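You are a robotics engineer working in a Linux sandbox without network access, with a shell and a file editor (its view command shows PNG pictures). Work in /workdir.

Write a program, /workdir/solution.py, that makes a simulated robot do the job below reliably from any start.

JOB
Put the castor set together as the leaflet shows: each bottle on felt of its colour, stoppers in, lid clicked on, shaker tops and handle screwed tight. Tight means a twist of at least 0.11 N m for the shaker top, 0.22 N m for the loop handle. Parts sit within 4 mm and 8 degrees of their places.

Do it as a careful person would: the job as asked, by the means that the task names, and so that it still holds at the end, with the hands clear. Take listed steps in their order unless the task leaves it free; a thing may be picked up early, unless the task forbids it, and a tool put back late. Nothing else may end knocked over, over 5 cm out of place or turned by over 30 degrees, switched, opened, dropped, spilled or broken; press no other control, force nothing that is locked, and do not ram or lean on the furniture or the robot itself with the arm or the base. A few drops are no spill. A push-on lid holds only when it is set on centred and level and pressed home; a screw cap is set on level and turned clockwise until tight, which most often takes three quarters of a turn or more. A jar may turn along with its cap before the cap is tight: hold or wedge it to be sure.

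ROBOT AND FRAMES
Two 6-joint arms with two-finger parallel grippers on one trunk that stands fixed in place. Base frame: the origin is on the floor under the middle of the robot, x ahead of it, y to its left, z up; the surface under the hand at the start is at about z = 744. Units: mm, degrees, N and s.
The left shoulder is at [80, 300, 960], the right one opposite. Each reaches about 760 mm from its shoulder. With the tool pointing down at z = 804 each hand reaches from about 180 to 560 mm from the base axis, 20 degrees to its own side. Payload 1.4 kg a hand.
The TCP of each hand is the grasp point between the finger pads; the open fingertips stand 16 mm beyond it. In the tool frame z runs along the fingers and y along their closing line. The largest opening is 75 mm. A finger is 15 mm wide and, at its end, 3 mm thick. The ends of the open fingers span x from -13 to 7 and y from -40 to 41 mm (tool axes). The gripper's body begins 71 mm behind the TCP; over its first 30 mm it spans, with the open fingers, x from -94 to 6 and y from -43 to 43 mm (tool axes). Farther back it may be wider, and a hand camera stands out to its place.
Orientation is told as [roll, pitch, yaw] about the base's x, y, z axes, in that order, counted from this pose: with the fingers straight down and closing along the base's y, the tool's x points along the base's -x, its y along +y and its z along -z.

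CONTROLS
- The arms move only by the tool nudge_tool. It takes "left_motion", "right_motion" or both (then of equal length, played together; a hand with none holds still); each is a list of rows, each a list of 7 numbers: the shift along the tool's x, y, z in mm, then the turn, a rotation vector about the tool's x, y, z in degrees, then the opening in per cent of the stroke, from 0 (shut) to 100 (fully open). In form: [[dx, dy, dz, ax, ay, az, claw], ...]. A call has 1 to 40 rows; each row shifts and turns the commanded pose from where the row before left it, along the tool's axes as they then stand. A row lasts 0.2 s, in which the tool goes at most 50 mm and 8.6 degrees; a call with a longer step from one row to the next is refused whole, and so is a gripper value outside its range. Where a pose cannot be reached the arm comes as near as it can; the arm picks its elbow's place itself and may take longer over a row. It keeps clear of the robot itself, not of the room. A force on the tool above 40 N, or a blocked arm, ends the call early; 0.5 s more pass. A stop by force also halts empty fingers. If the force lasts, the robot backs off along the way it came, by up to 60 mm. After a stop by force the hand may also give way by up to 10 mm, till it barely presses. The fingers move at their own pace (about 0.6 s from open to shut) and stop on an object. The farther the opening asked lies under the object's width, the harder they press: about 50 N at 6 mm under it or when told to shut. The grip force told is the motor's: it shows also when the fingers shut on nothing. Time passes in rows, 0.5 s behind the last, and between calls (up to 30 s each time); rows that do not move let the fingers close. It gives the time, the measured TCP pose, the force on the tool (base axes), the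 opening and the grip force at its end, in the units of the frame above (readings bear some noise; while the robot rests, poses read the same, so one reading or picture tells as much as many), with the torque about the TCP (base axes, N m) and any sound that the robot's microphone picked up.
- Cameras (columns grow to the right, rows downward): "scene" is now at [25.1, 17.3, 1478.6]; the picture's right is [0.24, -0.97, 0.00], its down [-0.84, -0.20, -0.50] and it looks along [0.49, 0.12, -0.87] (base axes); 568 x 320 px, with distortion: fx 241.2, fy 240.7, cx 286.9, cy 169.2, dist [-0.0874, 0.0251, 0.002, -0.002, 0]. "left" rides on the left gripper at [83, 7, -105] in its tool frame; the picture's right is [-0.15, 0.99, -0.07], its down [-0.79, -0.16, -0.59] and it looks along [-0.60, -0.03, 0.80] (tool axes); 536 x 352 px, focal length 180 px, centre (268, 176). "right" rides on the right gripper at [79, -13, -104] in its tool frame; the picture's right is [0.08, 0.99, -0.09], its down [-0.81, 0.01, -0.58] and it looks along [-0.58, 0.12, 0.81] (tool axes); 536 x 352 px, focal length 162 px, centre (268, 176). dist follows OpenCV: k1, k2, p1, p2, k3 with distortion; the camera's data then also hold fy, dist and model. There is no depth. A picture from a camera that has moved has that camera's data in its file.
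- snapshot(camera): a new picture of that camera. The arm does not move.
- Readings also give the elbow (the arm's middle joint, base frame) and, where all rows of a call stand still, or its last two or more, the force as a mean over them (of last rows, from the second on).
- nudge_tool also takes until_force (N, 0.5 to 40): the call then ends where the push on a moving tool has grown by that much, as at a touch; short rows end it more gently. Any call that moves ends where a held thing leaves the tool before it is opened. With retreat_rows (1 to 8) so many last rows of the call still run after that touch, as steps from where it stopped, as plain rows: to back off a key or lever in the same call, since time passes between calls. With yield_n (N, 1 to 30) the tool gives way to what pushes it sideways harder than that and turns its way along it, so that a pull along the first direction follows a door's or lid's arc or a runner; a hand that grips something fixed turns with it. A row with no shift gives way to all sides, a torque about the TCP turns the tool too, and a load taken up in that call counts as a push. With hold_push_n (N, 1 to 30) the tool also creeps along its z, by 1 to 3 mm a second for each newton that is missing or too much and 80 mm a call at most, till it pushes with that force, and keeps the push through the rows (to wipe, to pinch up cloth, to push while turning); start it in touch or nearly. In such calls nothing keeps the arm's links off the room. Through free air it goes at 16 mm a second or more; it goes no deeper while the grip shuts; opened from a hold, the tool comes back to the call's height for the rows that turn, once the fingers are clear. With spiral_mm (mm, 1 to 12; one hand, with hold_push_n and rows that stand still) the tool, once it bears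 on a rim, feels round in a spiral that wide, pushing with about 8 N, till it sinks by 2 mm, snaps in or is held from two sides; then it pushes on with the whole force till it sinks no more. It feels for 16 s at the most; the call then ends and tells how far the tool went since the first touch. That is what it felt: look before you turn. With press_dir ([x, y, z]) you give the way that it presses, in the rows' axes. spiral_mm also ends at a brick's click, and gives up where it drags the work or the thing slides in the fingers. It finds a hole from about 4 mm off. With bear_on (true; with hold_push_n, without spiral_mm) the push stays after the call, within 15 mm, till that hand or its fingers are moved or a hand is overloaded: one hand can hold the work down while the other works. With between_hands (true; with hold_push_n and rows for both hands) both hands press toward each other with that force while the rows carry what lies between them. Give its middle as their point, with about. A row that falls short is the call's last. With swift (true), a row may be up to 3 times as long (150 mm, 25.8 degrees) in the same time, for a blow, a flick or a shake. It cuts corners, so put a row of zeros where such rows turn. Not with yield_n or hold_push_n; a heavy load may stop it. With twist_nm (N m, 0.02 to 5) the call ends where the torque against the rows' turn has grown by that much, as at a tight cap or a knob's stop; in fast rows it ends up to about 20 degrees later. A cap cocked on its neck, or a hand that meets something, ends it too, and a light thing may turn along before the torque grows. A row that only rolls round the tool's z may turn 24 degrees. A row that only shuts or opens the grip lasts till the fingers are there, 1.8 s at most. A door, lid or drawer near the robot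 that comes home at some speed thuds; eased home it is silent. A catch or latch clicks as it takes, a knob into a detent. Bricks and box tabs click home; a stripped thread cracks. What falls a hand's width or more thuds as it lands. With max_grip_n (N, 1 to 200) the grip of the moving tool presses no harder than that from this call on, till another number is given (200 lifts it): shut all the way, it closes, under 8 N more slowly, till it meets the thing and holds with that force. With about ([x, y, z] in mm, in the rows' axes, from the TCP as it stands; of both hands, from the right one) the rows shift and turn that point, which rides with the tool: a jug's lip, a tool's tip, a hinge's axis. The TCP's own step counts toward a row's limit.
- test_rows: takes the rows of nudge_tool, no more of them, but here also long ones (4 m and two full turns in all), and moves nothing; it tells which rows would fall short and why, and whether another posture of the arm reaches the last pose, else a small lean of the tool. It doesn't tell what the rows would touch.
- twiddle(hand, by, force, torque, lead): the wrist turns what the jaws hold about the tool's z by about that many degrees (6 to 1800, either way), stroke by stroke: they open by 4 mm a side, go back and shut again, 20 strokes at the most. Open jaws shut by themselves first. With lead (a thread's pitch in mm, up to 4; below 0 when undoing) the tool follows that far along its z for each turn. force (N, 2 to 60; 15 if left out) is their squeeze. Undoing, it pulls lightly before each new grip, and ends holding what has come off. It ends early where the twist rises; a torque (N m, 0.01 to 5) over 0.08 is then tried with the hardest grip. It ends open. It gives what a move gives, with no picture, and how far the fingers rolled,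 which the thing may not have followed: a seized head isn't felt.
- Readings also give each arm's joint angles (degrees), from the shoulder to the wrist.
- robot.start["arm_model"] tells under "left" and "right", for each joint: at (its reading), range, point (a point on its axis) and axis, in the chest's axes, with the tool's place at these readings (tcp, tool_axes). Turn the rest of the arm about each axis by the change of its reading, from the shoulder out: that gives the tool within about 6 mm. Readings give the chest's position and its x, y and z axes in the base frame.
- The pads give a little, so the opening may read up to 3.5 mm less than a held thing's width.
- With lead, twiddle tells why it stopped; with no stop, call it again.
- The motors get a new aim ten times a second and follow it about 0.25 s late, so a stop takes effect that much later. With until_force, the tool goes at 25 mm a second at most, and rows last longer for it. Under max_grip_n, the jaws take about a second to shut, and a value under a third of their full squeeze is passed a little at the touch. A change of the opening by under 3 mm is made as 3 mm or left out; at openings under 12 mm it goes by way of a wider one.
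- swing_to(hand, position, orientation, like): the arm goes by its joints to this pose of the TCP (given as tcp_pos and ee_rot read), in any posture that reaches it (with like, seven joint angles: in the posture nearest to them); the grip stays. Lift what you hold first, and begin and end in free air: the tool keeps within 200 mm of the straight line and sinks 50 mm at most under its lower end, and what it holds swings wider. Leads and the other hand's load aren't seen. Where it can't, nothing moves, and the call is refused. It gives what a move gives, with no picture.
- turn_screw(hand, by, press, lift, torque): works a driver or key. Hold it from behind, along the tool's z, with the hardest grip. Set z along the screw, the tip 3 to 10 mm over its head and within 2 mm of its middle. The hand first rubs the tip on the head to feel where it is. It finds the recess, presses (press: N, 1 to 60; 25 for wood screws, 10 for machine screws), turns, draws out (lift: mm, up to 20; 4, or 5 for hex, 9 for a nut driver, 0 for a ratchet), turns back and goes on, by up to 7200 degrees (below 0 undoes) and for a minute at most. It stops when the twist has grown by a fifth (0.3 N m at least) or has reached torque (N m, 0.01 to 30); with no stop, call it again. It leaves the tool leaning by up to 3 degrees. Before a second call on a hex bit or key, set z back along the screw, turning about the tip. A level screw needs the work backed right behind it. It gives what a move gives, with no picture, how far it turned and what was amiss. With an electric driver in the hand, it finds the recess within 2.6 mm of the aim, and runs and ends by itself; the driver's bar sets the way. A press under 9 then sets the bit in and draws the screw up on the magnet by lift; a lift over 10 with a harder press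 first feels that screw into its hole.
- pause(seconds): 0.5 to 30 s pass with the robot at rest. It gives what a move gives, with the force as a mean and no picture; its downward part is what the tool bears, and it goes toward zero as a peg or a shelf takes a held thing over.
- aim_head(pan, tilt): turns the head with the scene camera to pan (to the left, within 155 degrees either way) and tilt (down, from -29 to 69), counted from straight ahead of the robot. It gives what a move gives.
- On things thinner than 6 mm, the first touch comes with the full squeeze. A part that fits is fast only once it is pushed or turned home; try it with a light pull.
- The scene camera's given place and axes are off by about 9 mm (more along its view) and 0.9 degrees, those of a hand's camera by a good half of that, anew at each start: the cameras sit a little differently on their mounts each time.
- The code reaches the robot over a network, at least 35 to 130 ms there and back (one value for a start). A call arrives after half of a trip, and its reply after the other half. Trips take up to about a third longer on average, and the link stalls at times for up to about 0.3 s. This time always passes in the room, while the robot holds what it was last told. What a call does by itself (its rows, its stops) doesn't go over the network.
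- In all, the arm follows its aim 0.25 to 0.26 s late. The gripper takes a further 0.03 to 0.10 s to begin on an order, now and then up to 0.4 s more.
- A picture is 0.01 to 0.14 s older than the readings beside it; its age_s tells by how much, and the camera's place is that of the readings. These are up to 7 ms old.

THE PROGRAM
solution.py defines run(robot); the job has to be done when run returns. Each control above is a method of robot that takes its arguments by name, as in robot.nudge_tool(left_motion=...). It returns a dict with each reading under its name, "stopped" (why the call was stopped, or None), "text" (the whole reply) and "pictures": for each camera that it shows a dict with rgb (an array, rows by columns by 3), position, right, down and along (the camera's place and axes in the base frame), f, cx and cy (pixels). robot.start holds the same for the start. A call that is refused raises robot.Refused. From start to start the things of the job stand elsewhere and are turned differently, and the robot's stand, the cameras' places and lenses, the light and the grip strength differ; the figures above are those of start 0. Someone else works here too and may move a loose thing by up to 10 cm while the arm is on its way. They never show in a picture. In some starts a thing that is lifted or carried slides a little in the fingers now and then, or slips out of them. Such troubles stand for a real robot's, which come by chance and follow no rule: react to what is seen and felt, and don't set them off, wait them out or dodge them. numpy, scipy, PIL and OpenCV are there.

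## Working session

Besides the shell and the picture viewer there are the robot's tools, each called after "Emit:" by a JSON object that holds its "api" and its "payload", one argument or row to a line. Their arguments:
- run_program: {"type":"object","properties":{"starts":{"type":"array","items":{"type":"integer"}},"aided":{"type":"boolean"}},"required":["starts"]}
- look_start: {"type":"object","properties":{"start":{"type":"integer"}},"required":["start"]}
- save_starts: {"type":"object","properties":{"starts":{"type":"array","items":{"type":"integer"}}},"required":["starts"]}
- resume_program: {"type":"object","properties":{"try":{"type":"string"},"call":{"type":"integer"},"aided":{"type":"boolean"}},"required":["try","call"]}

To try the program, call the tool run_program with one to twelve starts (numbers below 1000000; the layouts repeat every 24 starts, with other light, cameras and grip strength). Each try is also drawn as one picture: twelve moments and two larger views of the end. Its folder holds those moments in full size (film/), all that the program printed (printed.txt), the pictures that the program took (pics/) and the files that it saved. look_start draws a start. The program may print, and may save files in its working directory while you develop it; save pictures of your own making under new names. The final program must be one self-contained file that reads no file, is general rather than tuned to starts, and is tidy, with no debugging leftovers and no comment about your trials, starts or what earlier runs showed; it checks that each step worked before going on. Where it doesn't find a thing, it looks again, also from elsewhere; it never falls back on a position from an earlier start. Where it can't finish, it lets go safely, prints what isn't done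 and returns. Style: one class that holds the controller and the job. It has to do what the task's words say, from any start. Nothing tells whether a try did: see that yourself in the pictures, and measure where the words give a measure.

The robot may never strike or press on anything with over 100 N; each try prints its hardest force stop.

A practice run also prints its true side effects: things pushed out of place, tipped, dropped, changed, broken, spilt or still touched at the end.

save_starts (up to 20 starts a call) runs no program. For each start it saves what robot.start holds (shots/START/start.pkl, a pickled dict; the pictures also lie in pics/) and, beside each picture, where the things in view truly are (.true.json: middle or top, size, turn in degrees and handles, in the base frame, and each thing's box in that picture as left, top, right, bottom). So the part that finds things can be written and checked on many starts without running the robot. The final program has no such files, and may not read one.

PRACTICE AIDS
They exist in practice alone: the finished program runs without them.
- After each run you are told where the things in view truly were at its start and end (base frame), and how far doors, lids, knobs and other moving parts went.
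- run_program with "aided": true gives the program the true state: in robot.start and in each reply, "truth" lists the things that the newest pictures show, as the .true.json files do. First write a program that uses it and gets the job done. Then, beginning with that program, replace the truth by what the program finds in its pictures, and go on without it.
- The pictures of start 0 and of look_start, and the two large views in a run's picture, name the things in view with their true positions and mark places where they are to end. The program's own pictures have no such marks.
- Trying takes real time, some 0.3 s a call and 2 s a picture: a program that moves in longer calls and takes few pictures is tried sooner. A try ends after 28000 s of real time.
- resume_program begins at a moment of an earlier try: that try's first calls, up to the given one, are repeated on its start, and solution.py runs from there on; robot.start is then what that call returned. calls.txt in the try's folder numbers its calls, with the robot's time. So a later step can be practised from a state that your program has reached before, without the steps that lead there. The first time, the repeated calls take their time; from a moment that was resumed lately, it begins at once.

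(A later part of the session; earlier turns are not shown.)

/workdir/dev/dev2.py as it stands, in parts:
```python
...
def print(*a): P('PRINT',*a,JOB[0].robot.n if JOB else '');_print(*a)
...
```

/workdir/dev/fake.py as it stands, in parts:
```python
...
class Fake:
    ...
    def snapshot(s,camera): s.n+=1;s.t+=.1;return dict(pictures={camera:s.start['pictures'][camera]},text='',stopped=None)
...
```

Emit:
{"api": "run_program", "payload": {
  "starts": [170,171,174,176,179,182,183,185,186,189,190,191]
}}

```text
start 170: the program ran to its end; ended at 2705 s after 1283 calls; force stops 0; side effects: none; picture: runs/044_start170/film.png
truly, at the start (base frame, mm): castor stand middle [446.0, 106.0, 790.0], turned -90.0 degrees; bottle frame middle [347.0, -108.0, 763.0], turned 115.0 degrees; red vinegar bottle middle [653.0, 85.0, 801.0], turned -26.0 degrees; yellow oil bottle middle [623.0, 448.0, 801.0], turned 76.0 degrees; green pepper shaker middle [281.0, 149.0, 794.0], turned 9.0 degrees; white salt shaker middle [409.0, 297.0, 794.0], turned -140.0 degrees; blue mustard jar middle [460.0, 403.0, 790.0], turned -79.0 degrees; glass stopper middle [518.0, 271.0, 771.0], turned -130.0 degrees; glass stopper middle [617.0, 44.0, 771.0], turned -177.0 degrees; shaker top middle [675.0, 386.0, 761.0], turned -149.0 degrees; shaker top middle [532.0, 548.0, 761.0], turned -159.0 degrees; mustard lid middle [446.0, 518.0, 766.0], turned -106.0 degrees; loop handle middle [565.0, -262.0, 763.0], turned 46.0 degrees; stopper holder middle [488.0, -135.0, 763.0], turned -83.0 degrees
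truly, at the end (base frame, mm): castor stand middle [447.0, 106.0, 790.0], turned -90.0 degrees; bottle frame middle [450.0, 109.0, 808.0], turned 126.0 degrees; red vinegar bottle middle [490.0, 138.0, 816.0], turned -32.0 degrees; yellow oil bottle middle [490.0, 75.0, 816.0], turned 40.0 degrees; green pepper shaker middle [430.0, 56.0, 809.0], turned -136.0 degrees; white salt shaker middle [429.0, 157.0, 809.0], turned 124.0 degrees; blue mustard jar middle [392.0, 106.0, 805.0], turned -130.0 degrees; glass stopper middle [490.0, 75.0, 874.0], turned -165.0 degrees; glass stopper middle [490.0, 138.0, 874.0], turned -138.0 degrees; shaker top middle [429.0, 157.0, 855.0], turned -165.0 degrees; shaker top middle [430.0, 56.0, 855.0], turned 92.0 degrees; mustard lid middle [392.0, 106.0, 852.0], turned -172.0 degrees; loop handle middle [447.0, 106.0, 890.0], turned -153.0 degrees
The castor set is assembled.

start 171: the program ran to its end; ended at 4188 s after 1717 calls; force stops 0; side effects: castor handle on the floor; picture: runs/044_start171/film.png
truly, at the start (base frame, mm): castor stand middle [509.0, 167.0, 781.0], turned -101.0 degrees; bottle frame middle [390.0, -85.0, 752.0], turned 139.0 degrees; red vinegar bottle middle [379.0, 275.0, 793.0], turned -110.0 degrees; yellow oil bottle middle [637.0, 454.0, 793.0], turned -109.0 degrees; green pepper shaker middle [394.0, 355.0, 785.0], turned -13.0 degrees; white salt shaker middle [424.0, 423.0, 785.0], turned 150.0 degrees; blue mustard jar middle [445.0, 306.0, 781.0], turned 27.0 degrees; glass stopper middle [330.0, 96.0, 760.0], turned 165.0 degrees; glass stopper middle [278.0, 63.0, 760.0], turned 62.0 degrees; shaker top middle [543.0, 341.0, 749.0], turned -11.0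 degrees; shaker top middle [657.0, 260.0, 749.0], turned 102.0 degrees; mustard lid middle [559.0, 590.0, 754.0], turned -172.0 degrees; loop handle middle [617.0, -33.0, 750.0], turned -156.0 degrees; stopper holder middle [554.0, -85.0, 752.0], turned -99.0 degrees
truly, at the end (base frame, mm): castor stand middle [509.0, 167.0, 781.0], turned -101.0 degrees; bottle frame middle [508.0, 173.0, 801.0], turned -173.0 degrees; red vinegar bottle middle [563.0, 192.0, 810.0], turned -128.0 degrees; yellow oil bottle middle [550.0, 124.0, 810.0], turned -142.0 degrees; green pepper shaker middle [480.0, 115.0, 802.0], turned -97.0 degrees; white salt shaker middle [502.0, 227.0, 802.0], turned 94.0 degrees; blue mustard jar middle [451.0, 179.0, 798.0], turned 12.0 degrees; glass stopper middle [563.0, 192.0, 873.0], turned -168.0 degrees; glass stopper middle [550.0, 124.0, 873.0], turned 118.0 degrees; shaker top middle [502.0, 227.0, 853.0], turned 53.0 degrees; shaker top middle [480.0, 115.0, 853.0], turned 168.0 degrees; mustard lid middle [451.0, 179.0, 849.0], turned 142.0 degrees
Trying again: the top 1 is not where it was.
Trying again: the top 2 is not where it was.
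Trying again: the handle is not where it was.
Trying again: the handle is not where it was.
Trying again: the handle cannot be found.
Trying again: the handle cannot be found.
Trying again: the handle cannot be found.
Trying again: the handle cannot be found.
Trying again: the handle cannot be found.
Trying again: the handle cannot be found.
Trying again: the handle cannot be found.
Not done: handle.

start 174: the program ran to its end; ended at 2960 s after 1378 calls; force stops 0; side effects: none; picture: runs/044_start174/film.png
truly, at the start (base frame, mm): castor stand middle [534.0, 76.0, 772.0], turned -113.0 degrees; bottle frame middle [375.0, -208.0, 745.0], turned -114.0 degrees; red vinegar bottle middle [325.0, 344.0, 782.0], turned 108.0 degrees; yellow oil bottle middle [392.0, 402.0, 782.0], turned 39.0 degrees; green pepper shaker middle [365.0, 156.0, 776.0], turned 3.0 degrees; white salt shaker middle [527.0, 306.0, 776.0], turned -142.0 degrees; blue mustard jar middle [402.0, 283.0, 772.0], turned 40.0 degrees; glass stopper middle [525.0, 221.0, 753.0], turned 80.0 degrees; glass stopper middle [645.0, -126.0, 753.0], turned 124.0 degrees; shaker top middle [447.0, 239.0, 743.0], turned -43.0 degrees; shaker top middle [314.0, 193.0, 743.0], turned -45.0 degrees; mustard lid middle [327.0, 458.0, 748.0], turned 24.0 degrees; loop handle middle [533.0, -166.0, 745.0], turned 150.0 degrees; stopper holder middle [588.0, -171.0, 745.0], turned -87.0 degrees
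truly, at the end (base frame, mm): castor stand middle [533.0, 76.0, 772.0], turned -113.0 degrees; bottle frame middle [528.0, 78.0, 790.0], turned -113.0 degrees; red vinegar bottle middle [585.0, 88.0, 798.0], turned 34.0 degrees; yellow oil bottle middle [560.0, 30.0, 798.0], turned -7.0 degrees; green pepper shaker middle [497.0, 35.0, 791.0], turned -79.0 degrees; white salt shaker middle [537.0, 129.0, 791.0], turned 145.0 degrees; blue mustard jar middle [483.0, 97.0, 787.0], turned 7.0 degrees; glass stopper middle [560.0, 30.0, 856.0], turned 66.0 degrees; glass stopper middle [585.0, 88.0, 856.0], turned 156.0 degrees; shaker top middle [537.0, 129.0, 837.0], turned 82.0 degrees; shaker top middle [497.0, 35.0, 837.0], turned 70.0 degrees; mustard lid middle [483.0, 97.0, 834.0], turned -23.0 degrees; loop handle middle [533.0, 76.0, 872.0], turned 179.0 degrees
The castor set is assembled.

start 176: the program ran to its end; ended at 3161 s after 1476 calls; force stops 0; side effects: none; picture: runs/044_start176/film.png
truly, at the start (base frame, mm): castor stand middle [481.0, -38.0, 778.0], turned 165.0 degrees; bottle frame middle [320.0, -292.0, 751.0], turned -149.0 degrees; red vinegar bottle middle [469.0, 152.0, 788.0], turned -104.0 degrees; yellow oil bottle middle [495.0, 406.0, 788.0], turned 158.0 degrees; green pepper shaker middle [352.0, 397.0, 781.0], turned -178.0 degrees; white salt shaker middle [652.0, 43.0, 781.0], turned -109.0 degrees; blue mustard jar middle [393.0, 132.0, 778.0], turned -77.0 degrees; glass stopper middle [457.0, -318.0, 759.0], turned -4.0 degrees; glass stopper middle [651.0, -95.0, 759.0], turned -52.0 degrees; shaker top middle [412.0, 393.0, 749.0], turned 142.0 degrees; shaker top middle [523.0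, 97.0, 749.0], turned -30.0 degrees; mustard lid middle [300.0, 25.0, 754.0], turned -101.0 degrees; loop handle middle [463.0, -437.0, 748.0], turned -120.0 degrees; stopper holder middle [585.0, -301.0, 751.0], turned -47.0 degrees
truly, at the end (base frame, mm): castor stand middle [481.0, -38.0, 778.0], turned 165.0 degrees; bottle frame middle [477.0, -41.0, 796.0], turned -51.0 degrees; red vinegar bottle middle [500.0, -87.0, 804.0], turned -119.0 degrees; yellow oil bottle middle [439.0, -71.0, 804.0], turned 91.0 degrees; green pepper shaker middle [436.0, -9.0, 797.0], turned 55.0 degrees; white salt shaker middle [534.0, -36.0, 797.0], turned 144.0 degrees; blue mustard jar middle [495.0, 15.0, 793.0], turned -80.0 degrees; glass stopper middle [439.0, -71.0, 861.0], turned 26.0 degrees; glass stopper middle [501.0, -88.0, 861.0], turned -35.0 degrees; shaker top middle [436.0, -9.0, 843.0], turned -140.0 degrees; shaker top middle [534.0, -36.0, 843.0], turned 67.0 degrees; mustard lid middle [495.0, 15.0, 839.0], turned -72.0 degrees; loop handle middle [481.0, -38.0, 877.0], turned 36.0 degrees
Trying again: the blue jar has slipped out of the fingers.
Trying again: the top 1 is not where it was.
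Trying again: the hand does not get to the top 1.
Trying again: the hand does not get to the top 1.
The castor set is assembled.

start 179: the program ran to its end; ended at 2607 s after 1231 calls; force stops 0; side effects: none; picture: runs/044_start179/film.png
truly, at the start (base frame, mm): castor stand middle [428.0, 48.0, 786.0], turned -73.0 degrees; bottle frame middle [313.0, -159.0, 761.0], turned -168.0 degrees; red vinegar bottle middle [438.0, 237.0, 796.0], turned 147.0 degrees; yellow oil bottle middle [557.0, 181.0, 796.0], turned -8.0 degrees; green pepper shaker middle [305.0, 265.0, 790.0], turned 152.0 degrees; white salt shaker middle [390.0, 258.0, 790.0], turned -155.0 degrees; blue mustard jar middle [533.0, 245.0, 786.0], turned -121.0 degrees; glass stopper middle [503.0, -291.0, 768.0], turned -160.0 degrees; glass stopper middle [303.0, 76.0, 768.0], turned 6.0 degrees; shaker top middle [638.0, 411.0, 759.0], turned -56.0 degrees; shaker top middle [475.0, 431.0, 759.0], turned -58.0 degrees; mustard lid middle [562.0, 311.0, 763.0], turned -157.0 degrees; loop handle middle [371.0, -314.0, 757.0], turned 59.0 degrees; stopper holder middle [457.0, -238.0, 761.0], turned -150.0 degrees
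truly, at the end (base frame, mm): castor stand middle [428.0, 48.0, 786.0], turned -74.0 degrees; bottle frame middle [424.0, 52.0, 804.0], turned -147.0 degrees; red vinegar bottle middle [459.0, 88.0, 811.0], turned 127.0 degrees; yellow oil bottle middle [475.0, 30.0, 811.0], turned -27.0 degrees; green pepper shaker middle [425.0, -3.0, 805.0], turned 90.0 degrees; white salt shaker middle [398.0, 90.0, 805.0], turned 25.0 degrees; blue mustard jar middle [377.0, 34.0, 801.0], turned -157.0 degrees; glass stopper middle [475.0, 30.0, 866.0], turned -119.0 degrees; glass stopper middle [459.0, 88.0, 866.0], turned 46.0 degrees; shaker top middle [398.0, 90.0, 848.0], turned 164.0 degrees; shaker top middle [425.0, -3.0, 848.0], turned -158.0 degrees; mustard lid middle [377.0, 34.0, 845.0], turned 167.0 degrees; loop handle middle [428.0, 48.0, 881.0], turned 164.0 degrees
Trying again: the top 1 is not where it was.
The castor set is assembled.

start 182: the program ran to its end; ended at 2673 s after 1294 calls; force stops 0; side effects: none; picture: runs/044_start182/film.png
truly, at the start (base frame, mm): castor stand middle [423.0, 263.0, 781.0], turned -172.0 degrees; bottle frame middle [349.0, 49.0, 753.0], turned -106.0 degrees; red vinegar bottle middle [258.0, 454.0, 792.0], turned -69.0 degrees; yellow oil bottle middle [439.0, 476.0, 792.0], turned -12.0 degrees; green pepper shaker middle [262.0, 314.0, 784.0], turned 76.0 degrees; white salt shaker middle [324.0, 537.0, 784.0], turned -12.0 degrees; blue mustard jar middle [637.0, 514.0, 780.0], turned -68.0 degrees; glass stopper middle [233.0, 199.0, 761.0], turned -81.0 degrees; glass stopper middle [575.0, -12.0, 761.0], turned 41.0 degrees; shaker top middle [501.0, 549.0, 751.0],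 turned 168.0 degrees; shaker top middle [301.0, 244.0, 751.0], turned -43.0 degrees; mustard lid middle [521.0, 618.0, 755.0], turned 93.0 degrees; loop handle middle [483.0, -54.0, 750.0], turned 12.0 degrees; stopper holder middle [528.0, -39.0, 753.0], turned -81.0 degrees
truly, at the end (base frame, mm): castor stand middle [423.0, 264.0, 781.0], turned -172.0 degrees; bottle frame middle [417.0, 265.0, 800.0], turned -101.0 degrees; red vinegar bottle middle [461.0, 223.0, 808.0], turned -114.0 degrees; yellow oil bottle middle [396.0, 215.0, 808.0], turned -58.0 degrees; green pepper shaker middle [367.0, 274.0, 801.0], turned 25.0 degrees; white salt shaker middle [474.0, 287.0, 801.0], turned -152.0 degrees; blue mustard jar middle [415.0, 319.0, 797.0], turned -67.0 degrees; glass stopper middle [460.0, 223.0, 868.0], turned 58.0 degrees; glass stopper middle [396.0, 215.0, 868.0], turned 44.0 degrees; shaker top middle [367.0, 274.0, 848.0], turned -44.0 degrees; shaker top middle [474.0, 287.0, 848.0], turned -137.0 degrees; mustard lid middle [415.0, 319.0, 845.0], turned 69.0 degrees; loop handle middle [423.0, 264.0, 884.0], turned -175.0 degrees
The castor set is assembled.

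start 183: the program ran to its end; ended at 2864 s after 1381 calls; force stops 0; side effects: none; picture: runs/044_start183/film.png
truly, at the start (base frame, mm): castor stand middle [533.0, 67.0, 771.0], turned -132.0 degrees; bottle frame middle [254.0, -164.0, 746.0], turned 8.0 degrees; yellow oil bottle middle [565.0, 318.0, 781.0], turned -124.0 degrees; green pepper shaker middle [791.0, 286.0, 775.0], turned 47.0 degrees; white salt shaker middle [322.0, -1.0, 775.0], turned -117.0 degrees; blue mustard jar middle [444.0, 242.0, 771.0], turned 51.0 degrees; glass stopper middle [331.0, 130.0, 753.0], turned 61.0 degrees; glass stopper middle [463.0, -263.0, 753.0], turned -66.0 degrees; shaker top middle [390.0, 124.0, 744.0], turned -139.0 degrees; shaker top middle [378.0, 176.0, 744.0], turned -164.0 degrees; mustard lid middle [708.0, 176.0, 748.0], turned -14.0 degrees; loop handle middle [385.0, -304.0, 753.0], turned -30.0 degrees; stopper holder middle [432.0, -231.0, 746.0], turned -134.0 degrees
truly, at the end (base frame, mm): castor stand middle [533.0, 67.0, 771.0], turned -133.0 degrees; bottle frame middle [537.0, 66.0, 788.0], turned 84.0 degrees; red vinegar bottle middle [583.0, 61.0, 796.0], turned -177.0 degrees; yellow oil bottle middle [543.0, 16.0, 796.0], turned -156.0 degrees; green pepper shaker middle [489.0, 42.0, 789.0], turned -79.0 degrees; white salt shaker middle [554.0, 114.0, 789.0], turned -169.0 degrees; blue mustard jar middle [495.0, 102.0, 786.0], turned 49.0 degrees; glass stopper middle [583.0, 61.0, 851.0], turned 74.0 degrees; glass stopper middle [543.0, 16.0, 850.0], turned 8.0 degrees; shaker top middle [554.0, 114.0, 833.0], turned -76.0 degrees; shaker top middle [489.0, 42.0, 833.0], turned -161.0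 degrees; mustard lid middle [495.0, 102.0, 830.0], turned -28.0 degrees; loop handle middle [533.0, 67.0, 866.0], turned -163.0 degrees
Trying again: the handle is not where it was.
The castor set is assembled.

start 185: the program ran to its end; ended at 2541 s after 1197 calls; force stops 0; side effects: none; picture: runs/044_start185/film.png
truly, at the start (base frame, mm): castor stand middle [464.0, 71.0, 776.0], turned -105.0 degrees; bottle frame middle [367.0, -316.0, 747.0], turned 156.0 degrees; red vinegar bottle middle [386.0, 445.0, 787.0], turned 60.0 degrees; yellow oil bottle middle [477.0, 274.0, 787.0], turned 89.0 degrees; green pepper shaker middle [559.0, 251.0, 779.0], turned -132.0 degrees; white salt shaker middle [352.0, 250.0, 779.0], turned 124.0 degrees; blue mustard jar middle [327.0, 94.0, 775.0], turned -119.0 degrees; glass stopper middle [632.0, -82.0, 755.0], turned -78.0 degrees; glass stopper middle [582.0, -239.0, 755.0], turned 141.0 degrees; shaker top middle [334.0, 146.0, 744.0], turned -162.0 degrees; shaker top middle [504.0, -99.0, 744.0], turned 92.0 degrees; mustard lid middle [318.0, -105.0, 749.0], turned -100.0 degrees; loop handle middle [539.0, -363.0, 752.0], turned -5.0 degrees; stopper holder middle [517.0, -247.0, 747.0], turned -81.0 degrees
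truly, at the end (base frame, mm): castor stand middle [464.0, 71.0, 776.0], turned -105.0 degrees; bottle frame middle [463.0, 77.0, 795.0], turned -177.0 degrees; red vinegar bottle middle [517.0, 91.0, 803.0], turned 9.0 degrees; yellow oil bottle middle [499.0, 27.0, 803.0], turned 53.0 degrees; green pepper shaker middle [432.0, 24.0, 796.0], turned 138.0 degrees; white salt shaker middle [460.0, 128.0, 796.0], turned 36.0 degrees; blue mustard jar middle [408.0, 87.0, 792.0], turned -109.0 degrees; glass stopper middle [517.0, 91.0, 865.0], turned -54.0 degrees; glass stopper middle [499.0, 27.0, 865.0], turned -179.0 degrees; shaker top middle [460.0, 128.0, 845.0], turned 85.0 degrees; shaker top middle [432.0, 24.0, 845.0], turned 5.0 degrees; mustard lid middle [408.0, 87.0, 841.0], turned -73.0 degrees; loop handle middle [464.0, 71.0, 882.0], turned -97.0 degrees
The castor set is assembled.

start 186: the program ran to its end; ended at 2658 s after 1291 calls; force stops 0; side effects: none; picture: runs/044_start186/film.png
truly, at the start (base frame, mm): castor stand middle [477.0, -39.0, 778.0], turned -101.0 degrees; bottle frame middle [357.0, -226.0, 750.0], turned 4.0 degrees; red vinegar bottle middle [438.0, 212.0, 789.0], turned 105.0 degrees; yellow oil bottle middle [528.0, 289.0, 789.0], turned 178.0 degrees; green pepper shaker middle [713.0, 55.0, 782.0], turned 158.0 degrees; white salt shaker middle [338.0, 79.0, 782.0], turned -109.0 degrees; blue mustard jar middle [510.0, 179.0, 777.0], turned -74.0 degrees; glass stopper middle [547.0, -198.0, 758.0], turned -76.0 degrees; glass stopper middle [561.0, -447.0, 758.0], turned 70.0 degrees; shaker top middle [324.0, -35.0, 747.0], turned 76.0 degrees; shaker top middle [412.0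, 374.0, 747.0], turned -154.0 degrees; mustard lid middle [373.0, 301.0, 752.0], turned 156.0 degrees; loop handle middle [612.0, -308.0, 746.0], turned -7.0 degrees; stopper holder middle [499.0, -304.0, 750.0], turned -85.0 degrees; leaflet middle [383.0, 806.0, 868.0], turned 173.0 degrees
truly, at the end (base frame, mm): castor stand middle [477.0, -39.0, 778.0], turned -101.0 degrees; bottle frame middle [481.0, -43.0, 797.0], turned 44.0 degrees; red vinegar bottle middle [528.0, -14.0, 805.0], turned 89.0 degrees; yellow oil bottle middle [516.0, -79.0, 805.0], turned 134.0 degrees; green pepper shaker middle [450.0, -89.0, 798.0], turned 78.0 degrees; white salt shaker middle [469.0, 17.0, 798.0], turned -140.0 degrees; blue mustard jar middle [421.0, -29.0, 794.0], turned -105.0 degrees; glass stopper middle [528.0, -14.0, 866.0], turned -62.0 degrees; glass stopper middle [515.0, -79.0, 866.0], turned 100.0 degrees; shaker top middle [450.0, -89.0, 846.0], turned -24.0 degrees; shaker top middle [469.0, 17.0, 846.0], turned 68.0 degrees; mustard lid middle [421.0, -29.0, 843.0], turned 111.0 degrees; loop handle middle [477.0, -39.0, 883.0], turned 171.0 degrees
The castor set is assembled.

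start 189: the program ran to its end; ended at 2667 s after 1207 calls; force stops 0; side effects: none; picture: runs/044_start189/film.png
truly, at the start (base frame, mm): castor stand middle [449.0, -150.0, 776.0], turned -108.0 degrees; bottle frame middle [236.0, -446.0, 746.0], turned -51.0 degrees; red vinegar bottle middle [412.0, 101.0, 787.0], turned 154.0 degrees; yellow oil bottle middle [441.0, 168.0, 787.0], turned 125.0 degrees; green pepper shaker middle [500.0, 82.0, 780.0], turned 6.0 degrees; white salt shaker middle [615.0, -195.0, 780.0], turned 59.0 degrees; blue mustard jar middle [506.0, -31.0, 775.0], turned 16.0 degrees; glass stopper middle [443.0, -471.0, 768.0], turned 134.0 degrees; glass stopper middle [536.0, -453.0, 755.0], turned 153.0 degrees; shaker top middle [395.0, 6.0, 744.0], turned 18.0 degrees; shaker top middle [316.0, -64.0, 744.0], turned 31.0 degrees; mustard lid middle [598.0, 102.0, 749.0], turned 164.0 degrees; loop handle middle [334.0, -285.0, 742.0], turned 9.0 degrees; stopper holder middle [451.0, -380.0, 746.0], turned -88.0 degrees; leaflet middle [406.0, 714.0, 864.0], turned 167.0 degrees
truly, at the end (base frame, mm): castor stand middle [449.0, -150.0, 776.0], turned -108.0 degrees; bottle frame middle [448.0, -145.0, 796.0], turned -179.0 degrees; red vinegar bottle middle [504.0, -132.0, 804.0], turned 131.0 degrees; yellow oil bottle middle [483.0, -197.0, 804.0], turned -39.0 degrees; green pepper shaker middle [413.0, -199.0, 797.0], turned -84.0 degrees; white salt shaker middle [448.0, -92.0, 797.0], turned 9.0 degrees; blue mustard jar middle [391.0, -133.0, 793.0], turned 10.0 degrees; glass stopper middle [483.0, -197.0, 868.0], turned 161.0 degrees; glass stopper middle [504.0, -132.0, 868.0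], turned -168.0 degrees; shaker top middle [448.0, -92.0, 847.0], turned 28.0 degrees; shaker top middle [413.0, -199.0, 847.0], turned 17.0 degrees; mustard lid middle [391.0, -133.0, 844.0], turned 130.0 degrees; loop handle middle [449.0, -150.0, 886.0], turned 138.0 degrees
Trying again: the yellow bottle has slipped out of the fingers.
The castor set is assembled.

start 190: the program ran to its end; ended at 3055 s after 1412 calls; force stops 0; side effects: none; picture: runs/044_start190/film.png
truly, at the start (base frame, mm): castor stand middle [484.0, 196.0, 782.0], turned -8.0 degrees; bottle frame middle [427.0, -120.0, 752.0], turned 54.0 degrees; red vinegar bottle middle [335.0, 288.0, 793.0], turned -141.0 degrees; yellow oil bottle middle [312.0, 195.0, 793.0], turned -21.0 degrees; green pepper shaker middle [415.0, 471.0, 785.0], turned -63.0 degrees; white salt shaker middle [523.0, 519.0, 785.0], turned -104.0 degrees; blue mustard jar middle [489.0, 428.0, 781.0], turned 173.0 degrees; glass stopper middle [638.0, -43.0, 761.0], turned 86.0 degrees; glass stopper middle [541.0, -14.0, 774.0], turned -15.0 degrees; shaker top middle [304.0, 85.0, 750.0], turned 68.0 degrees; shaker top middle [325.0, 412.0, 750.0], turned 111.0 degrees; mustard lid middle [340.0, 22.0, 755.0], turned 121.0 degrees; loop handle middle [608.0, 34.0, 753.0], turned 170.0 degrees; stopper holder middle [603.0, -85.0, 752.0], turned -60.0 degrees
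truly, at the end (base frame, mm): castor stand middle [484.0, 196.0, 782.0], turned -8.0 degrees; bottle frame middle [489.0, 193.0, 801.0], turned 64.0 degrees; red vinegar bottle middle [456.0, 247.0, 810.0], turned -146.0 degrees; yellow oil bottle middle [524.0, 238.0, 810.0], turned 12.0 degrees; green pepper shaker middle [536.0, 171.0, 802.0], turned -155.0 degrees; white salt shaker middle [425.0, 186.0, 802.0], turned 170.0 degrees; blue mustard jar middle [474.0, 138.0, 798.0], turned 130.0 degrees; glass stopper middle [655.0, 219.0, 749.0], turned -16.0 degrees; glass stopper middle [456.0, 247.0, 873.0], turned 1.0 degrees; shaker top middle [536.0, 171.0, 852.0], turned 168.0 degrees; shaker top middle [425.0, 186.0, 852.0], turned 123.0 degrees; mustard lid middle [474.0, 138.0, 849.0], turned 150.0 degrees; loop handle middle [484.0, 196.0, 890.0], turned 14.0 degrees
Trying again: the handle has slipped out of the fingers.
Trying again: the handle is not where it was.
The castor set is assembled.

start 191: the program ran to its end; ended at 2504 s after 1183 calls; force stops 0; side effects: none; picture: runs/044_start191/film.png
truly, at the start (base frame, mm): castor stand middle [374.0, 155.0, 790.0], turned 26.0 degrees; bottle frame middle [372.0, -142.0, 760.0], turned -91.0 degrees; red vinegar bottle middle [555.0, 344.0, 801.0], turned -61.0 degrees; yellow oil bottle middle [259.0, 521.0, 801.0], turned -52.0 degrees; green pepper shaker middle [374.0, 443.0, 794.0], turned 58.0 degrees; white salt shaker middle [298.0, 337.0, 794.0], turned -32.0 degrees; blue mustard jar middle [406.0, 322.0, 789.0], turned 17.0 degrees; glass stopper middle [599.0, -172.0, 769.0], turned 0.0 degrees; glass stopper middle [563.0, 113.0, 769.0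], turned -125.0 degrees; shaker top middle [454.0, 463.0, 758.0], turned 138.0 degrees; shaker top middle [254.0, 393.0, 758.0], turned 31.0 degrees; mustard lid middle [354.0, 545.0, 763.0], turned -94.0 degrees; loop handle middle [398.0, -266.0, 757.0], turned 27.0 degrees; stopper holder middle [513.0, -127.0, 760.0], turned -86.0 degrees; old brown book middle [837.0, -339.0, 797.0], turned -84.0 degrees
truly, at the end (base frame, mm): castor stand middle [374.0, 155.0, 790.0], turned 26.0 degrees; bottle frame middle [369.0, 151.0, 810.0], turned -47.0 degrees; red vinegar bottle middle [321.0, 184.0, 818.0], turned -88.0 degrees; yellow oil bottle middle [384.0, 214.0, 818.0], turned -108.0 degrees; green pepper shaker middle [432.0, 162.0, 811.0], turned -46.0 degrees; white salt shaker middle [331.0, 115.0, 811.0], turned -126.0 degrees; blue mustard jar middle [398.0, 102.0, 807.0], turned -11.0 degrees; glass stopper middle [321.0, 184.0, 882.0], turned 45.0 degrees; glass stopper middle [385.0, 214.0, 882.0], turned 74.0 degrees; shaker top middle [331.0, 115.0, 861.0], turned 46.0 degrees; shaker top middle [432.0, 162.0, 861.0], turned -98.0 degrees; mustard lid middle [398.0, 102.0, 858.0], turned -165.0 degrees; loop handle middle [374.0, 155.0, 900.0], turned 14.0 degrees
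Trying again: the stopper 1 has slipped out of the fingers.
Trying again: no grip brings the stopper 1 to its place.
Trying again: the handle is not where it was.
The castor set is assembled.
```

```bash
cd /workdir
ls runs/044_start171/pics | grep png | sort -n | awk -F_ '$1>850 && $1<1150' | sed 's/.png//' | tr '\n' ' '; echo; ls runs/044_start190/pics | grep png | sort -n | awk -F_ '$1>350' | sed 's/.png//' | tr '\n' ' '; cat runs/044_start190/pics/000_left.json; ls runs/044_start190/film
```

```text
970_left 972_left 974_left 983_left 985_left 987_left 989_left 991_right 993_right 1012_left 1014_left 1017_right 1019_right 1022_right 1024_right 1026_right 1028_right 1030_right 1032_right 1034_right 1036_right 1038_right 1044_right 1055_right 1057_right 1059_right 1061_right 1063_right 1065_right 1067_right 1073_left 1075_left 1077_left 1079_left 1081_left 1083_left 1085_left 1087_left 1090_right 1092_right 1094_right 1096_right 1098_right 1100_right 1102_right 1104_right 1109_left 1111_left 1113_left 1116_left 1118_left 1120_left 1122_left 1124_left 1127_right 1129_right 1131_right 1133_right 1135_right 1137_right 1139_right 1141_right 1148_right 
368_left 370_left 372_left 374_right 376_right 408_left 410_left 412_left 414_left 416_left 423_left 425_left 428_left 430_left 432_right 435_right 455_left 457_left 459_left 461_left 463_left 471_left 474_left 476_left 478_left 480_right 482_right 503_left 505_left 507_left 509_left 511_left 518_left 520_left 522_left 524_left 526_right 528_right 549_left 551_left 553_left 555_left 557_left 564_left 566_left 568_left 571_left 573_right 575_right 604_left 606_left 609_left 611_left 613_left 619_left 621_left 623_left 625_left 627_right 629_right 657_left 659_left 661_left 664_left 666_left 672_left 675_left 677_left 679_left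 681_right 683_right 704_left 706_left 805_left 808_left 810_left 816_left 818_left 821_left 823_left 825_right 827_right 848_left 850_left 976_left 979_left 981_left 989_left 991_left 993_left 995_left 998_right 1000_right 1019_left 1021_left 1024_right 1026_right 1028_right 1043_left 1045_left 1047_left 1049_left 1051_left 1055_left 1057_left 1059_left 1061_left 1063_left 1066_left 1068_left 1071_left 1076_left 1078_left 1081_left 1083_left 1085_left 1087_left 1089_left 1091_left 1097_left 1099_left 1101_left 1103_left 1105_right 1107_right 1142_left 1144_left 1465_left 1467_left 1470_left 1472_left 1474_left 1476_left 1478_left 1480_left 1482_left 1484_left {"position": [215.2, 334.5, 1082.6], "right": [0.0474, 0.9989, 0.0033], "down": [0.8261, -0.041, 0.5619], "along": [0.5614, -0.0239, -0.8272], "f": 163.7, "cx": 268.0, "cy": 176.0, "age_s": 0.022}00_0s.png
01_51s.png
02_136s.png
03_228s.png
04_413s.png
05_786s.png
06_969s.png
07_1329s.png
08_1643s.png
09_2024s.png
10_2759s.png
11_3055s.png
```

View /workdir/runs/044_start171/film.png

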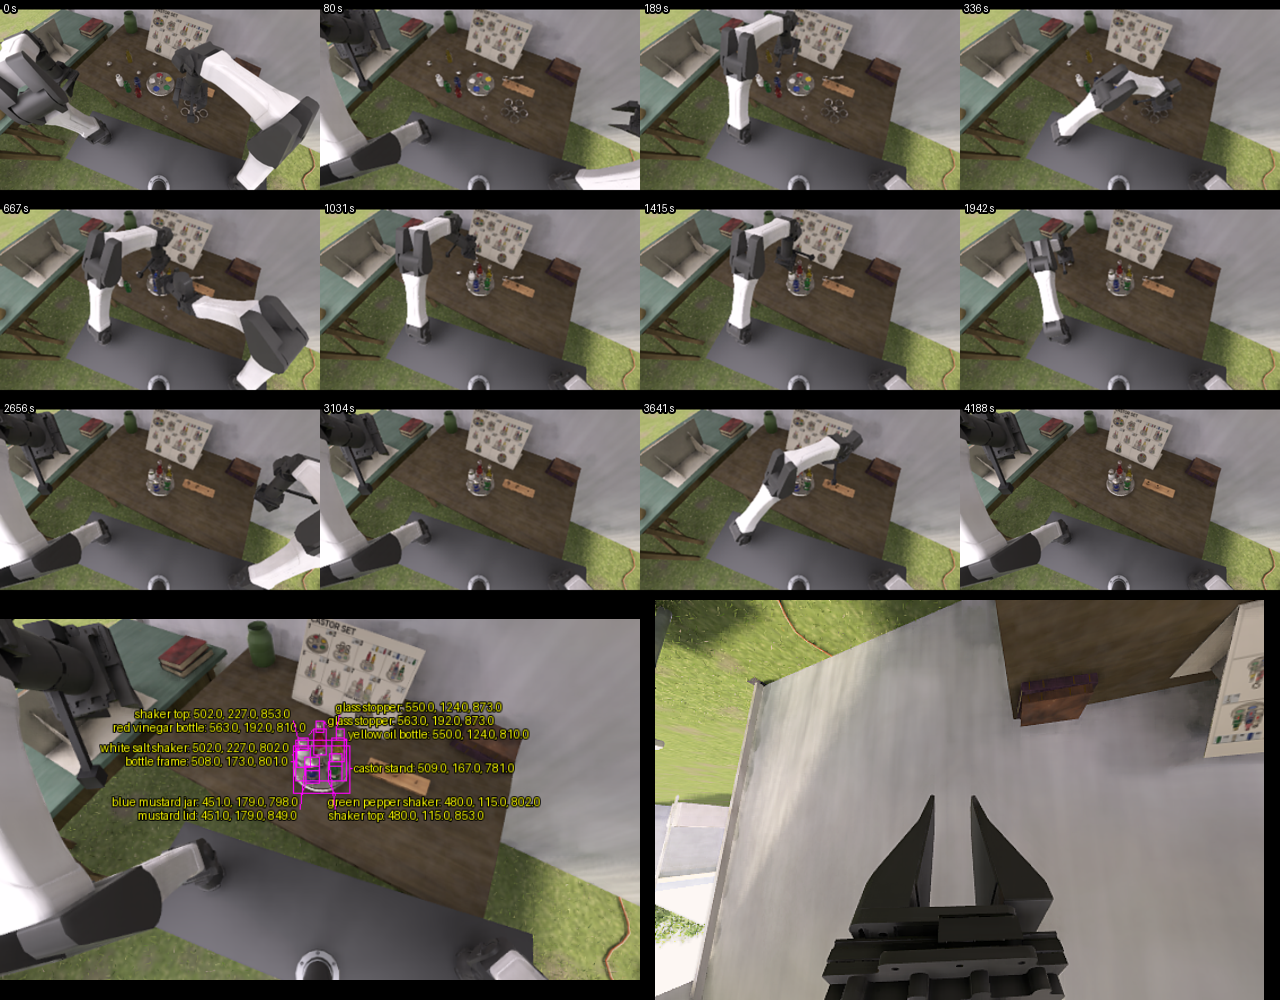

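```bash
cd /workdir; cat > dev/mp.py <<'E'
import sys,glob,cv2,numpy as np
run,cols,k=sys.argv[1],int(sys.argv[2]),float(sys.argv[3]);ims=[]
for n in sys.argv[4:]:
    f=glob.glob(f'/workdir/runs/{run}/pics/{n}_*.png')[0];im=cv2.resize(cv2.imread(f)[::-1,::-1],None,fx=k,fy=k,interpolation=cv2.INTER_AREA)
    cv2.putText(im,f.split('/')[-1][:-4],(4,14),0,.5,(0,255,255),1);ims.append(im)
while len(ims)%cols: ims.append(ims[0]*0)
cv2.imwrite('/workdir/v.png',np.vstack([np.hstack(ims[i:i+cols]) for i in range(0,len(ims),cols)]))
E
python3 dev/mp.py 044_start171 2 0.8 1038 1044 1055 1057; cp v.png v2.png; python3 dev/mp.py 044_start190 3 0.8 549 1019 1043 1045 1051 1055 1061 1068 1142
```

```text
(no output)
```

View /workdir/v2.png

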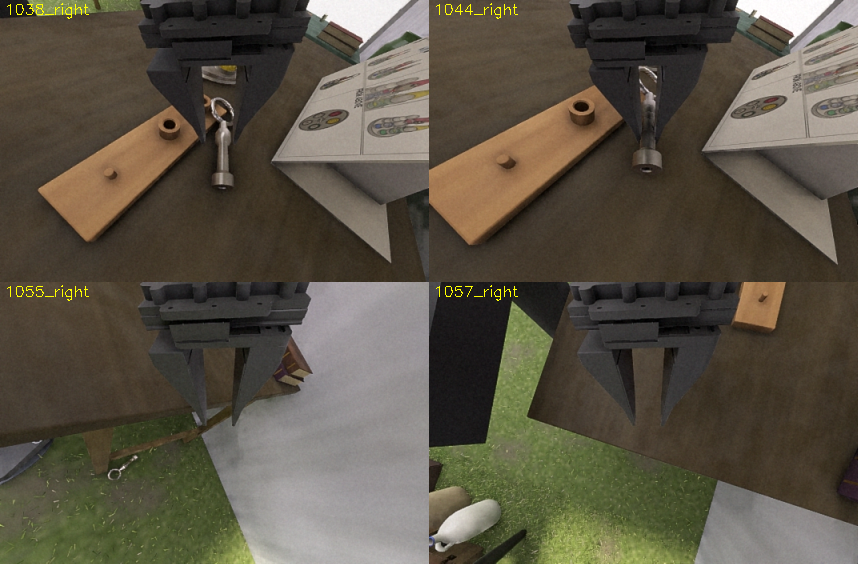

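View /workdir/v.png

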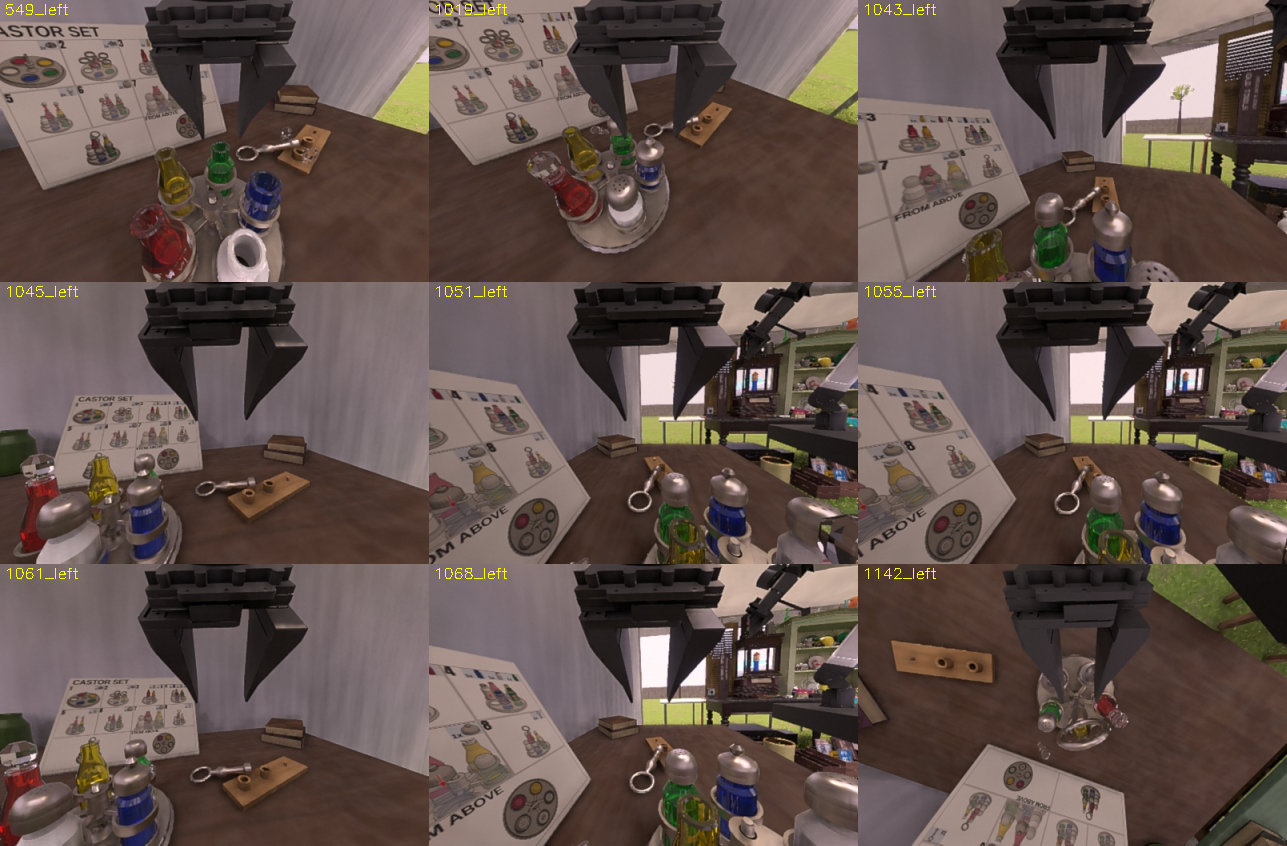

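```bash
cd /workdir; cat > dev/mc.py <<'E'
import sys,glob,cv2,numpy as np
run,cols,k=sys.argv[1],int(sys.argv[2]),float(sys.argv[3]);ims=[]
for n in sys.argv[4:]:
    f=glob.glob(f'/workdir/runs/{run}/pics/{n}_*.png')[0];im=cv2.resize(cv2.imread(f)[::-1,::-1][90:330,148:388],None,fx=k,fy=k,interpolation=cv2.INTER_CUBIC)
    cv2.putText(im,f.split('/')[-1][:-4],(4,14),0,.5,(0,255,255),1);ims.append(im)
while len(ims)%cols: ims.append(ims[0]*0)
cv2.imwrite('/workdir/v.png',np.vstack([np.hstack(ims[i:i+cols]) for i in range(0,len(ims),cols)]))
E
python3 dev/mc.py 044_start190 4 1.35 557 564 571 573 575 604 606 657; sed -n '470,560p' runs/044_start190/calls.txt | awk '{printf "%s:%s%s ",$1,int($2),substr($4,1,1)}'
```

```text
470:1039n 471:1039s 472:1048n 473:1048s 474:1052n 475:1052s 476:1060n 477:1062n 478:1064n 479:1066n 480:1068n 481:1070n 482:1071n 483:1072n 484:1073n 485:1075n 486:1076n 487:1077n 488:1078n 489:1079n 490:1080n 491:1081n 492:1082n 493:1083n 494:1085n 495:1086s 496:1090n 497:1090s 498:1095n 499:1095s 500:1098n 501:1098s 502:1100n 503:1101s 504:1103n 505:1105n 506:1107n 507:1108n 508:1109n 509:1111n 510:1111s 511:1119n 512:1120s 513:1129n 514:1129s 515:1134n 516:1134s 517:1142n 518:1142s 519:1144n 520:1144s 521:1151n 522:1154n 523:1156n 524:1158n 525:1159n 526:1160n 527:1161n 528:1162n 529:1164n 530:1166n 531:1167n 532:1168n 533:1169n 534:1170n 535:1171n 536:1172n 537:1172n 538:1173n 539:1174n 540:1175n 541:1176n 542:1177n 543:1178n 544:1179n 545:1180n 546:1181n 547:1182n 548:1185n 549:1185s 550:1190n 551:1190s 552:1195n 553:1195s 554:1202n 555:1202s 556:1206n 557:1206s 558:1208n 559:1210n 560:1211n 
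```

View /workdir/v.png

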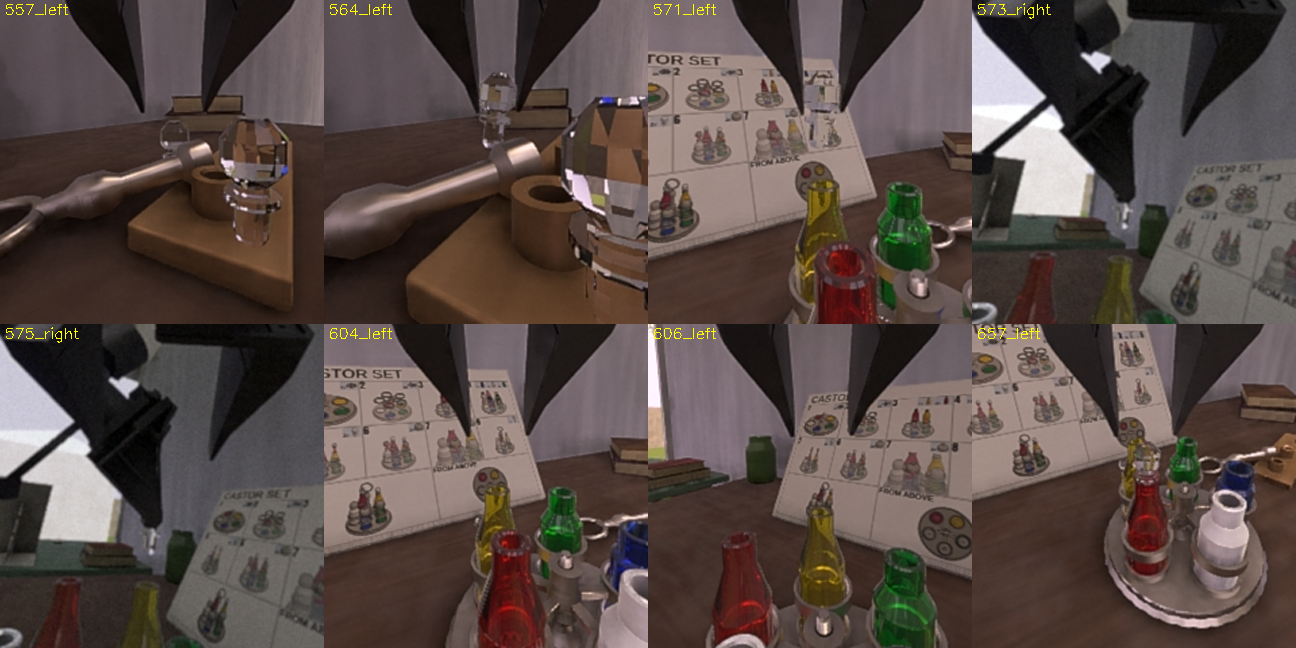

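```bash
cd /workdir; sed -n '575,606p' runs/044_start190/calls.txt | awk '{printf "%s:%s%s ",$1,$2,substr($4,1,1)}'; echo; cat > solution.py <<'E'
def run(robot):
    s=robot.start
    print({k:s[k] for k in s if k.startswith('left_')})
    for cam in ('left','scene'):
        r=robot.snapshot(camera=cam);t=r.get('truth');t=t['things'] if isinstance(t,dict) else t
    for x in t:
        if 'stopper' in x['name'] or 'yellow' in x['name']: print(x['name'],x['centre'],x['tilt'],x['yaw'],x['size'])
E
for d in runs/041_* runs/039_*; do awk '/^# /{on=($2=="STOPPER")} on&&/press/' $d/log.txt | sed 's/.*\] //' | awk '{printf "%s..%s(%d) ",$1,$(NF-1),NF-1}'; echo; done | cut -c1-220
```

```text
575:1257.8n 576:1259.6n 577:1260.7n 578:1261.5n 579:1262.4n 580:1263.2n 581:1264.1n 582:1264.9n 583:1265.8n 584:1266.6n 585:1267.5n 586:1268.3n 587:1269.2n 588:1270.0n 589:1270.9n 590:1271.7n 591:1272.6n 592:1273.4n 593:1274.3n 594:1275.1n 595:1276.0n 596:1277.7n 597:1278.6n 598:1279.6n 599:1282.0n 600:1282.2s 601:1286.3n 602:1286.5s 603:1293.9n 604:1294.0s 605:1303.2n 606:1305.0n 
-2,1,9.1:4..0,-1,0.8:13(9) 0,-1,0.8:12..0,-0,-2.0:29(9) -0,-0,9.6:4..0,-0,6.7:11(7) 0,-0,6.5:11..0,-0,-2.9:27(11) 
-1,1,9.6:2..-1,-0,6.5:12(6) -1,-0,6.5:12..-1,1,-3.8:29(10) -1,1,10.2:3..-0,-1,3.6:11(7) -0,-1,3.6:11..-1,0,-3.5:28(9) 
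0,-0,9.5:7..0,-1,4.3:13(6) 0,-1,4.1:13..-1,0,-3.7:28(10) 4,3,7.7:7..5,4,3.2:13(7) 5,4,3.2:11..0,3,-7.3:24(8) 
-1,-1,10.4:3..1,-1,6.7:14(7) 1,-1,6.7:14..1,-2,-0.0:27(10) -2,-2,7.0:3..1,-0,4.7:12(6) 1,-0,4.7:12..1,-1,-3.1:26(10) 
0,-0,8.7:2..-1,-0,5.2:7(5) -1,-0,5.1:5..-1,1,-4.3:26(10) -0,0,10.4:6..-1,0,5.8:11(6) -1,0,5.8:11..-1,1,-0.7:26(10) 
-0,1,9.3:4..-0,1,6.5:10(6) -0,1,6.5:11..-1,0,-1.7:26(11) -1,1,9.4:3..0,0,1.6:10(9) 0,-0,1.1:11..-1,-0,-2.0:25(8) 
-0,0,10.2:6..0,1,7.6:12(7) 0,1,7.6:13..-1,-0,-1.4:28(11) 1,-2,9.6:6..1,-2,3.4:14(8) 1,-2,3.0:14..-2,-4,-2.3:27(8) 
0,0,5.7:6..0,0,-0.5:12(8) 0,0,-0.5:11..-1,-1,-3.7:27(9) -1,-0,8.5:6..0,1,6.1:13(6) 0,1,6.1:12..-1,-1,-4.2:27(9) 
-0,-0,9.0:7..0,0,5.6:12(7) -0,0,5.6:12..-1,1,-2.5:26(9) -1,-0,9.8:4..1,0,7.2:12(6) 1,0,7.1:13..-0,1,-2.1:29(9) 
-2,-1,10.7:3..1,-0,6.8:15(7) 0,-0,6.8:15..0,0,0.8:28(10) 1,-0,9.2:7..1,-0,5.6:17(6) 1,-0,5.6:15..0,-0,-4.2:27(11) 
0,-0,10.1:4..2,-1,7.8:10(6) 2,-1,7.7:10..1,-0,-1.1:26(11) -1,0,10.9:4..-0,-0,6.5:12(6) -0,-0,6.5:12..-1,0,-0.3:28(10) 
2,-1,16.6:6..2,-1,16.5:11(4) 1,0,16.5:6..1,0,16.6:10(4) 1,-0,16.5:6..1,-0,16.2:10(4) -2,0,10.7:4..-1,-0,3.0:11(8) -1,-0,2.6:10..-1,-0,-2.5:26(9) -1,-1,10.2:4..-1,0,6.2:15(5) -1,0,6.2:14..-2,1,-4.8:29(12) 
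-3,1,9.0:3..-0,-0,4.5:12(9) 0,-0,4.5:12..-1,-1,-5.4:27(11) -0,-0,14.5:5..2,-1,5.1:10(7) 2,-1,5.1:10..1,-3,-5.6:24(10) 
0,1,9.3:7..-0,1,6.1:13(5) -0,1,6.0:14..-2,3,-4.6:28(9) -1,-2,8.3:2..-2,-1,8.3:8(5) -2,-1,8.2:8..-2,3,-5.7:26(12) 
1,-0,8.2:7..1,0,4.5:14(5) 1,0,4.5:14..1,0,-3.8:26(11) -0,0,7.5:5..1,1,4.0:11(7) 1,1,3.8:11..-1,1,-7.3:23(11) -2,-1,7.5:2..-1,1,-2.3:14(8) -1,1,-2.4:13..-2,1,-7.2:23(7) -1,-1,6.6:0..-0,-1,-2.5:12(8) -0,-1,-2.4:13..-1,-0,-
-0,0,9.7:4..-0,0,1.8:12(7) -1,0,1.3:12..-1,-0,-2.3:27(7) 1,-0,9.5:5..2,2,7.0:13(6) 2,2,6.9:13..0,-0,-2.9:26(9) 
2,1,8.7:5..4,3,6.8:13(6) 4,2,6.8:14..2,-1,-1.6:-0(10) -1,1,9.2:2..-1,-0,-0.7:12(10) -1,-0,-0.7:12..-2,-1,-4.2:26(9) 
1,1,5.0:6..1,1,-1.2:16(7) 1,1,-1.2:17..0,2,-3.5:27(7) 1,1,10.2:7..0,1,6.7:13(7) 0,1,6.7:12..-1,1,-5.3:26(10) 
2,2,9.5:7..3,1,7.7:13(5) 3,1,7.7:13..1,-2,-2.2:28(10) -0,-0,9.7:5..2,0,8.0:14(6) 2,1,7.9:13..1,-2,-1.7:29(10) 
1,1,9.5:5..1,2,6.9:13(5) 1,2,6.9:12..1,1,-2.2:26(11) 0,-0,8.1:5..0,1,0.5:15(9) 0,1,0.5:15..0,-1,-2.8:27(9) 
-1,-1,6.9:4..-0,2,4.3:12(6) -0,2,4.4:12..-2,3,-7.1:22(7) -2,-2,1.4:1..-1,0,-2.6:11(6) -1,0,-2.6:10..-3,3,-7.3:25(8) -2,-2,5.6:1..-1,-0,-3.1:12(7) -1,-0,-3.0:11..-2,2,-7.3:25(8) 1,-1,0.1:0..1,1,-2.5:12(6) 2,1,-2.5:12..1,2
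-1,-0,9.6:4..-0,-0,2.6:11(8) -0,-0,2.6:11..-0,-0,-3.9:27(8) 
-0,-0,9.6:2..1,1,6.5:10(5) 1,0,6.5:10..1,1,-0.2:25(8) 1,2,8.6:5..1,2,5.9:13(6) 1,2,5.7:13..0,1,-4.6:26(10) 
-1,-0,8.1:5..0,1,3.6:12(6) 0,1,3.6:12..-1,1,-4.3:26(9) 0,-0,7.2:5..1,-1,1.3:13(8) 1,-1,1.4:13..0,-2,-7.1:28(10) -1,-0,6.2:2..0,-1,-2.4:14(9) 0,-1,-2.4:13..-1,-2,-6.4:25(8) 
```

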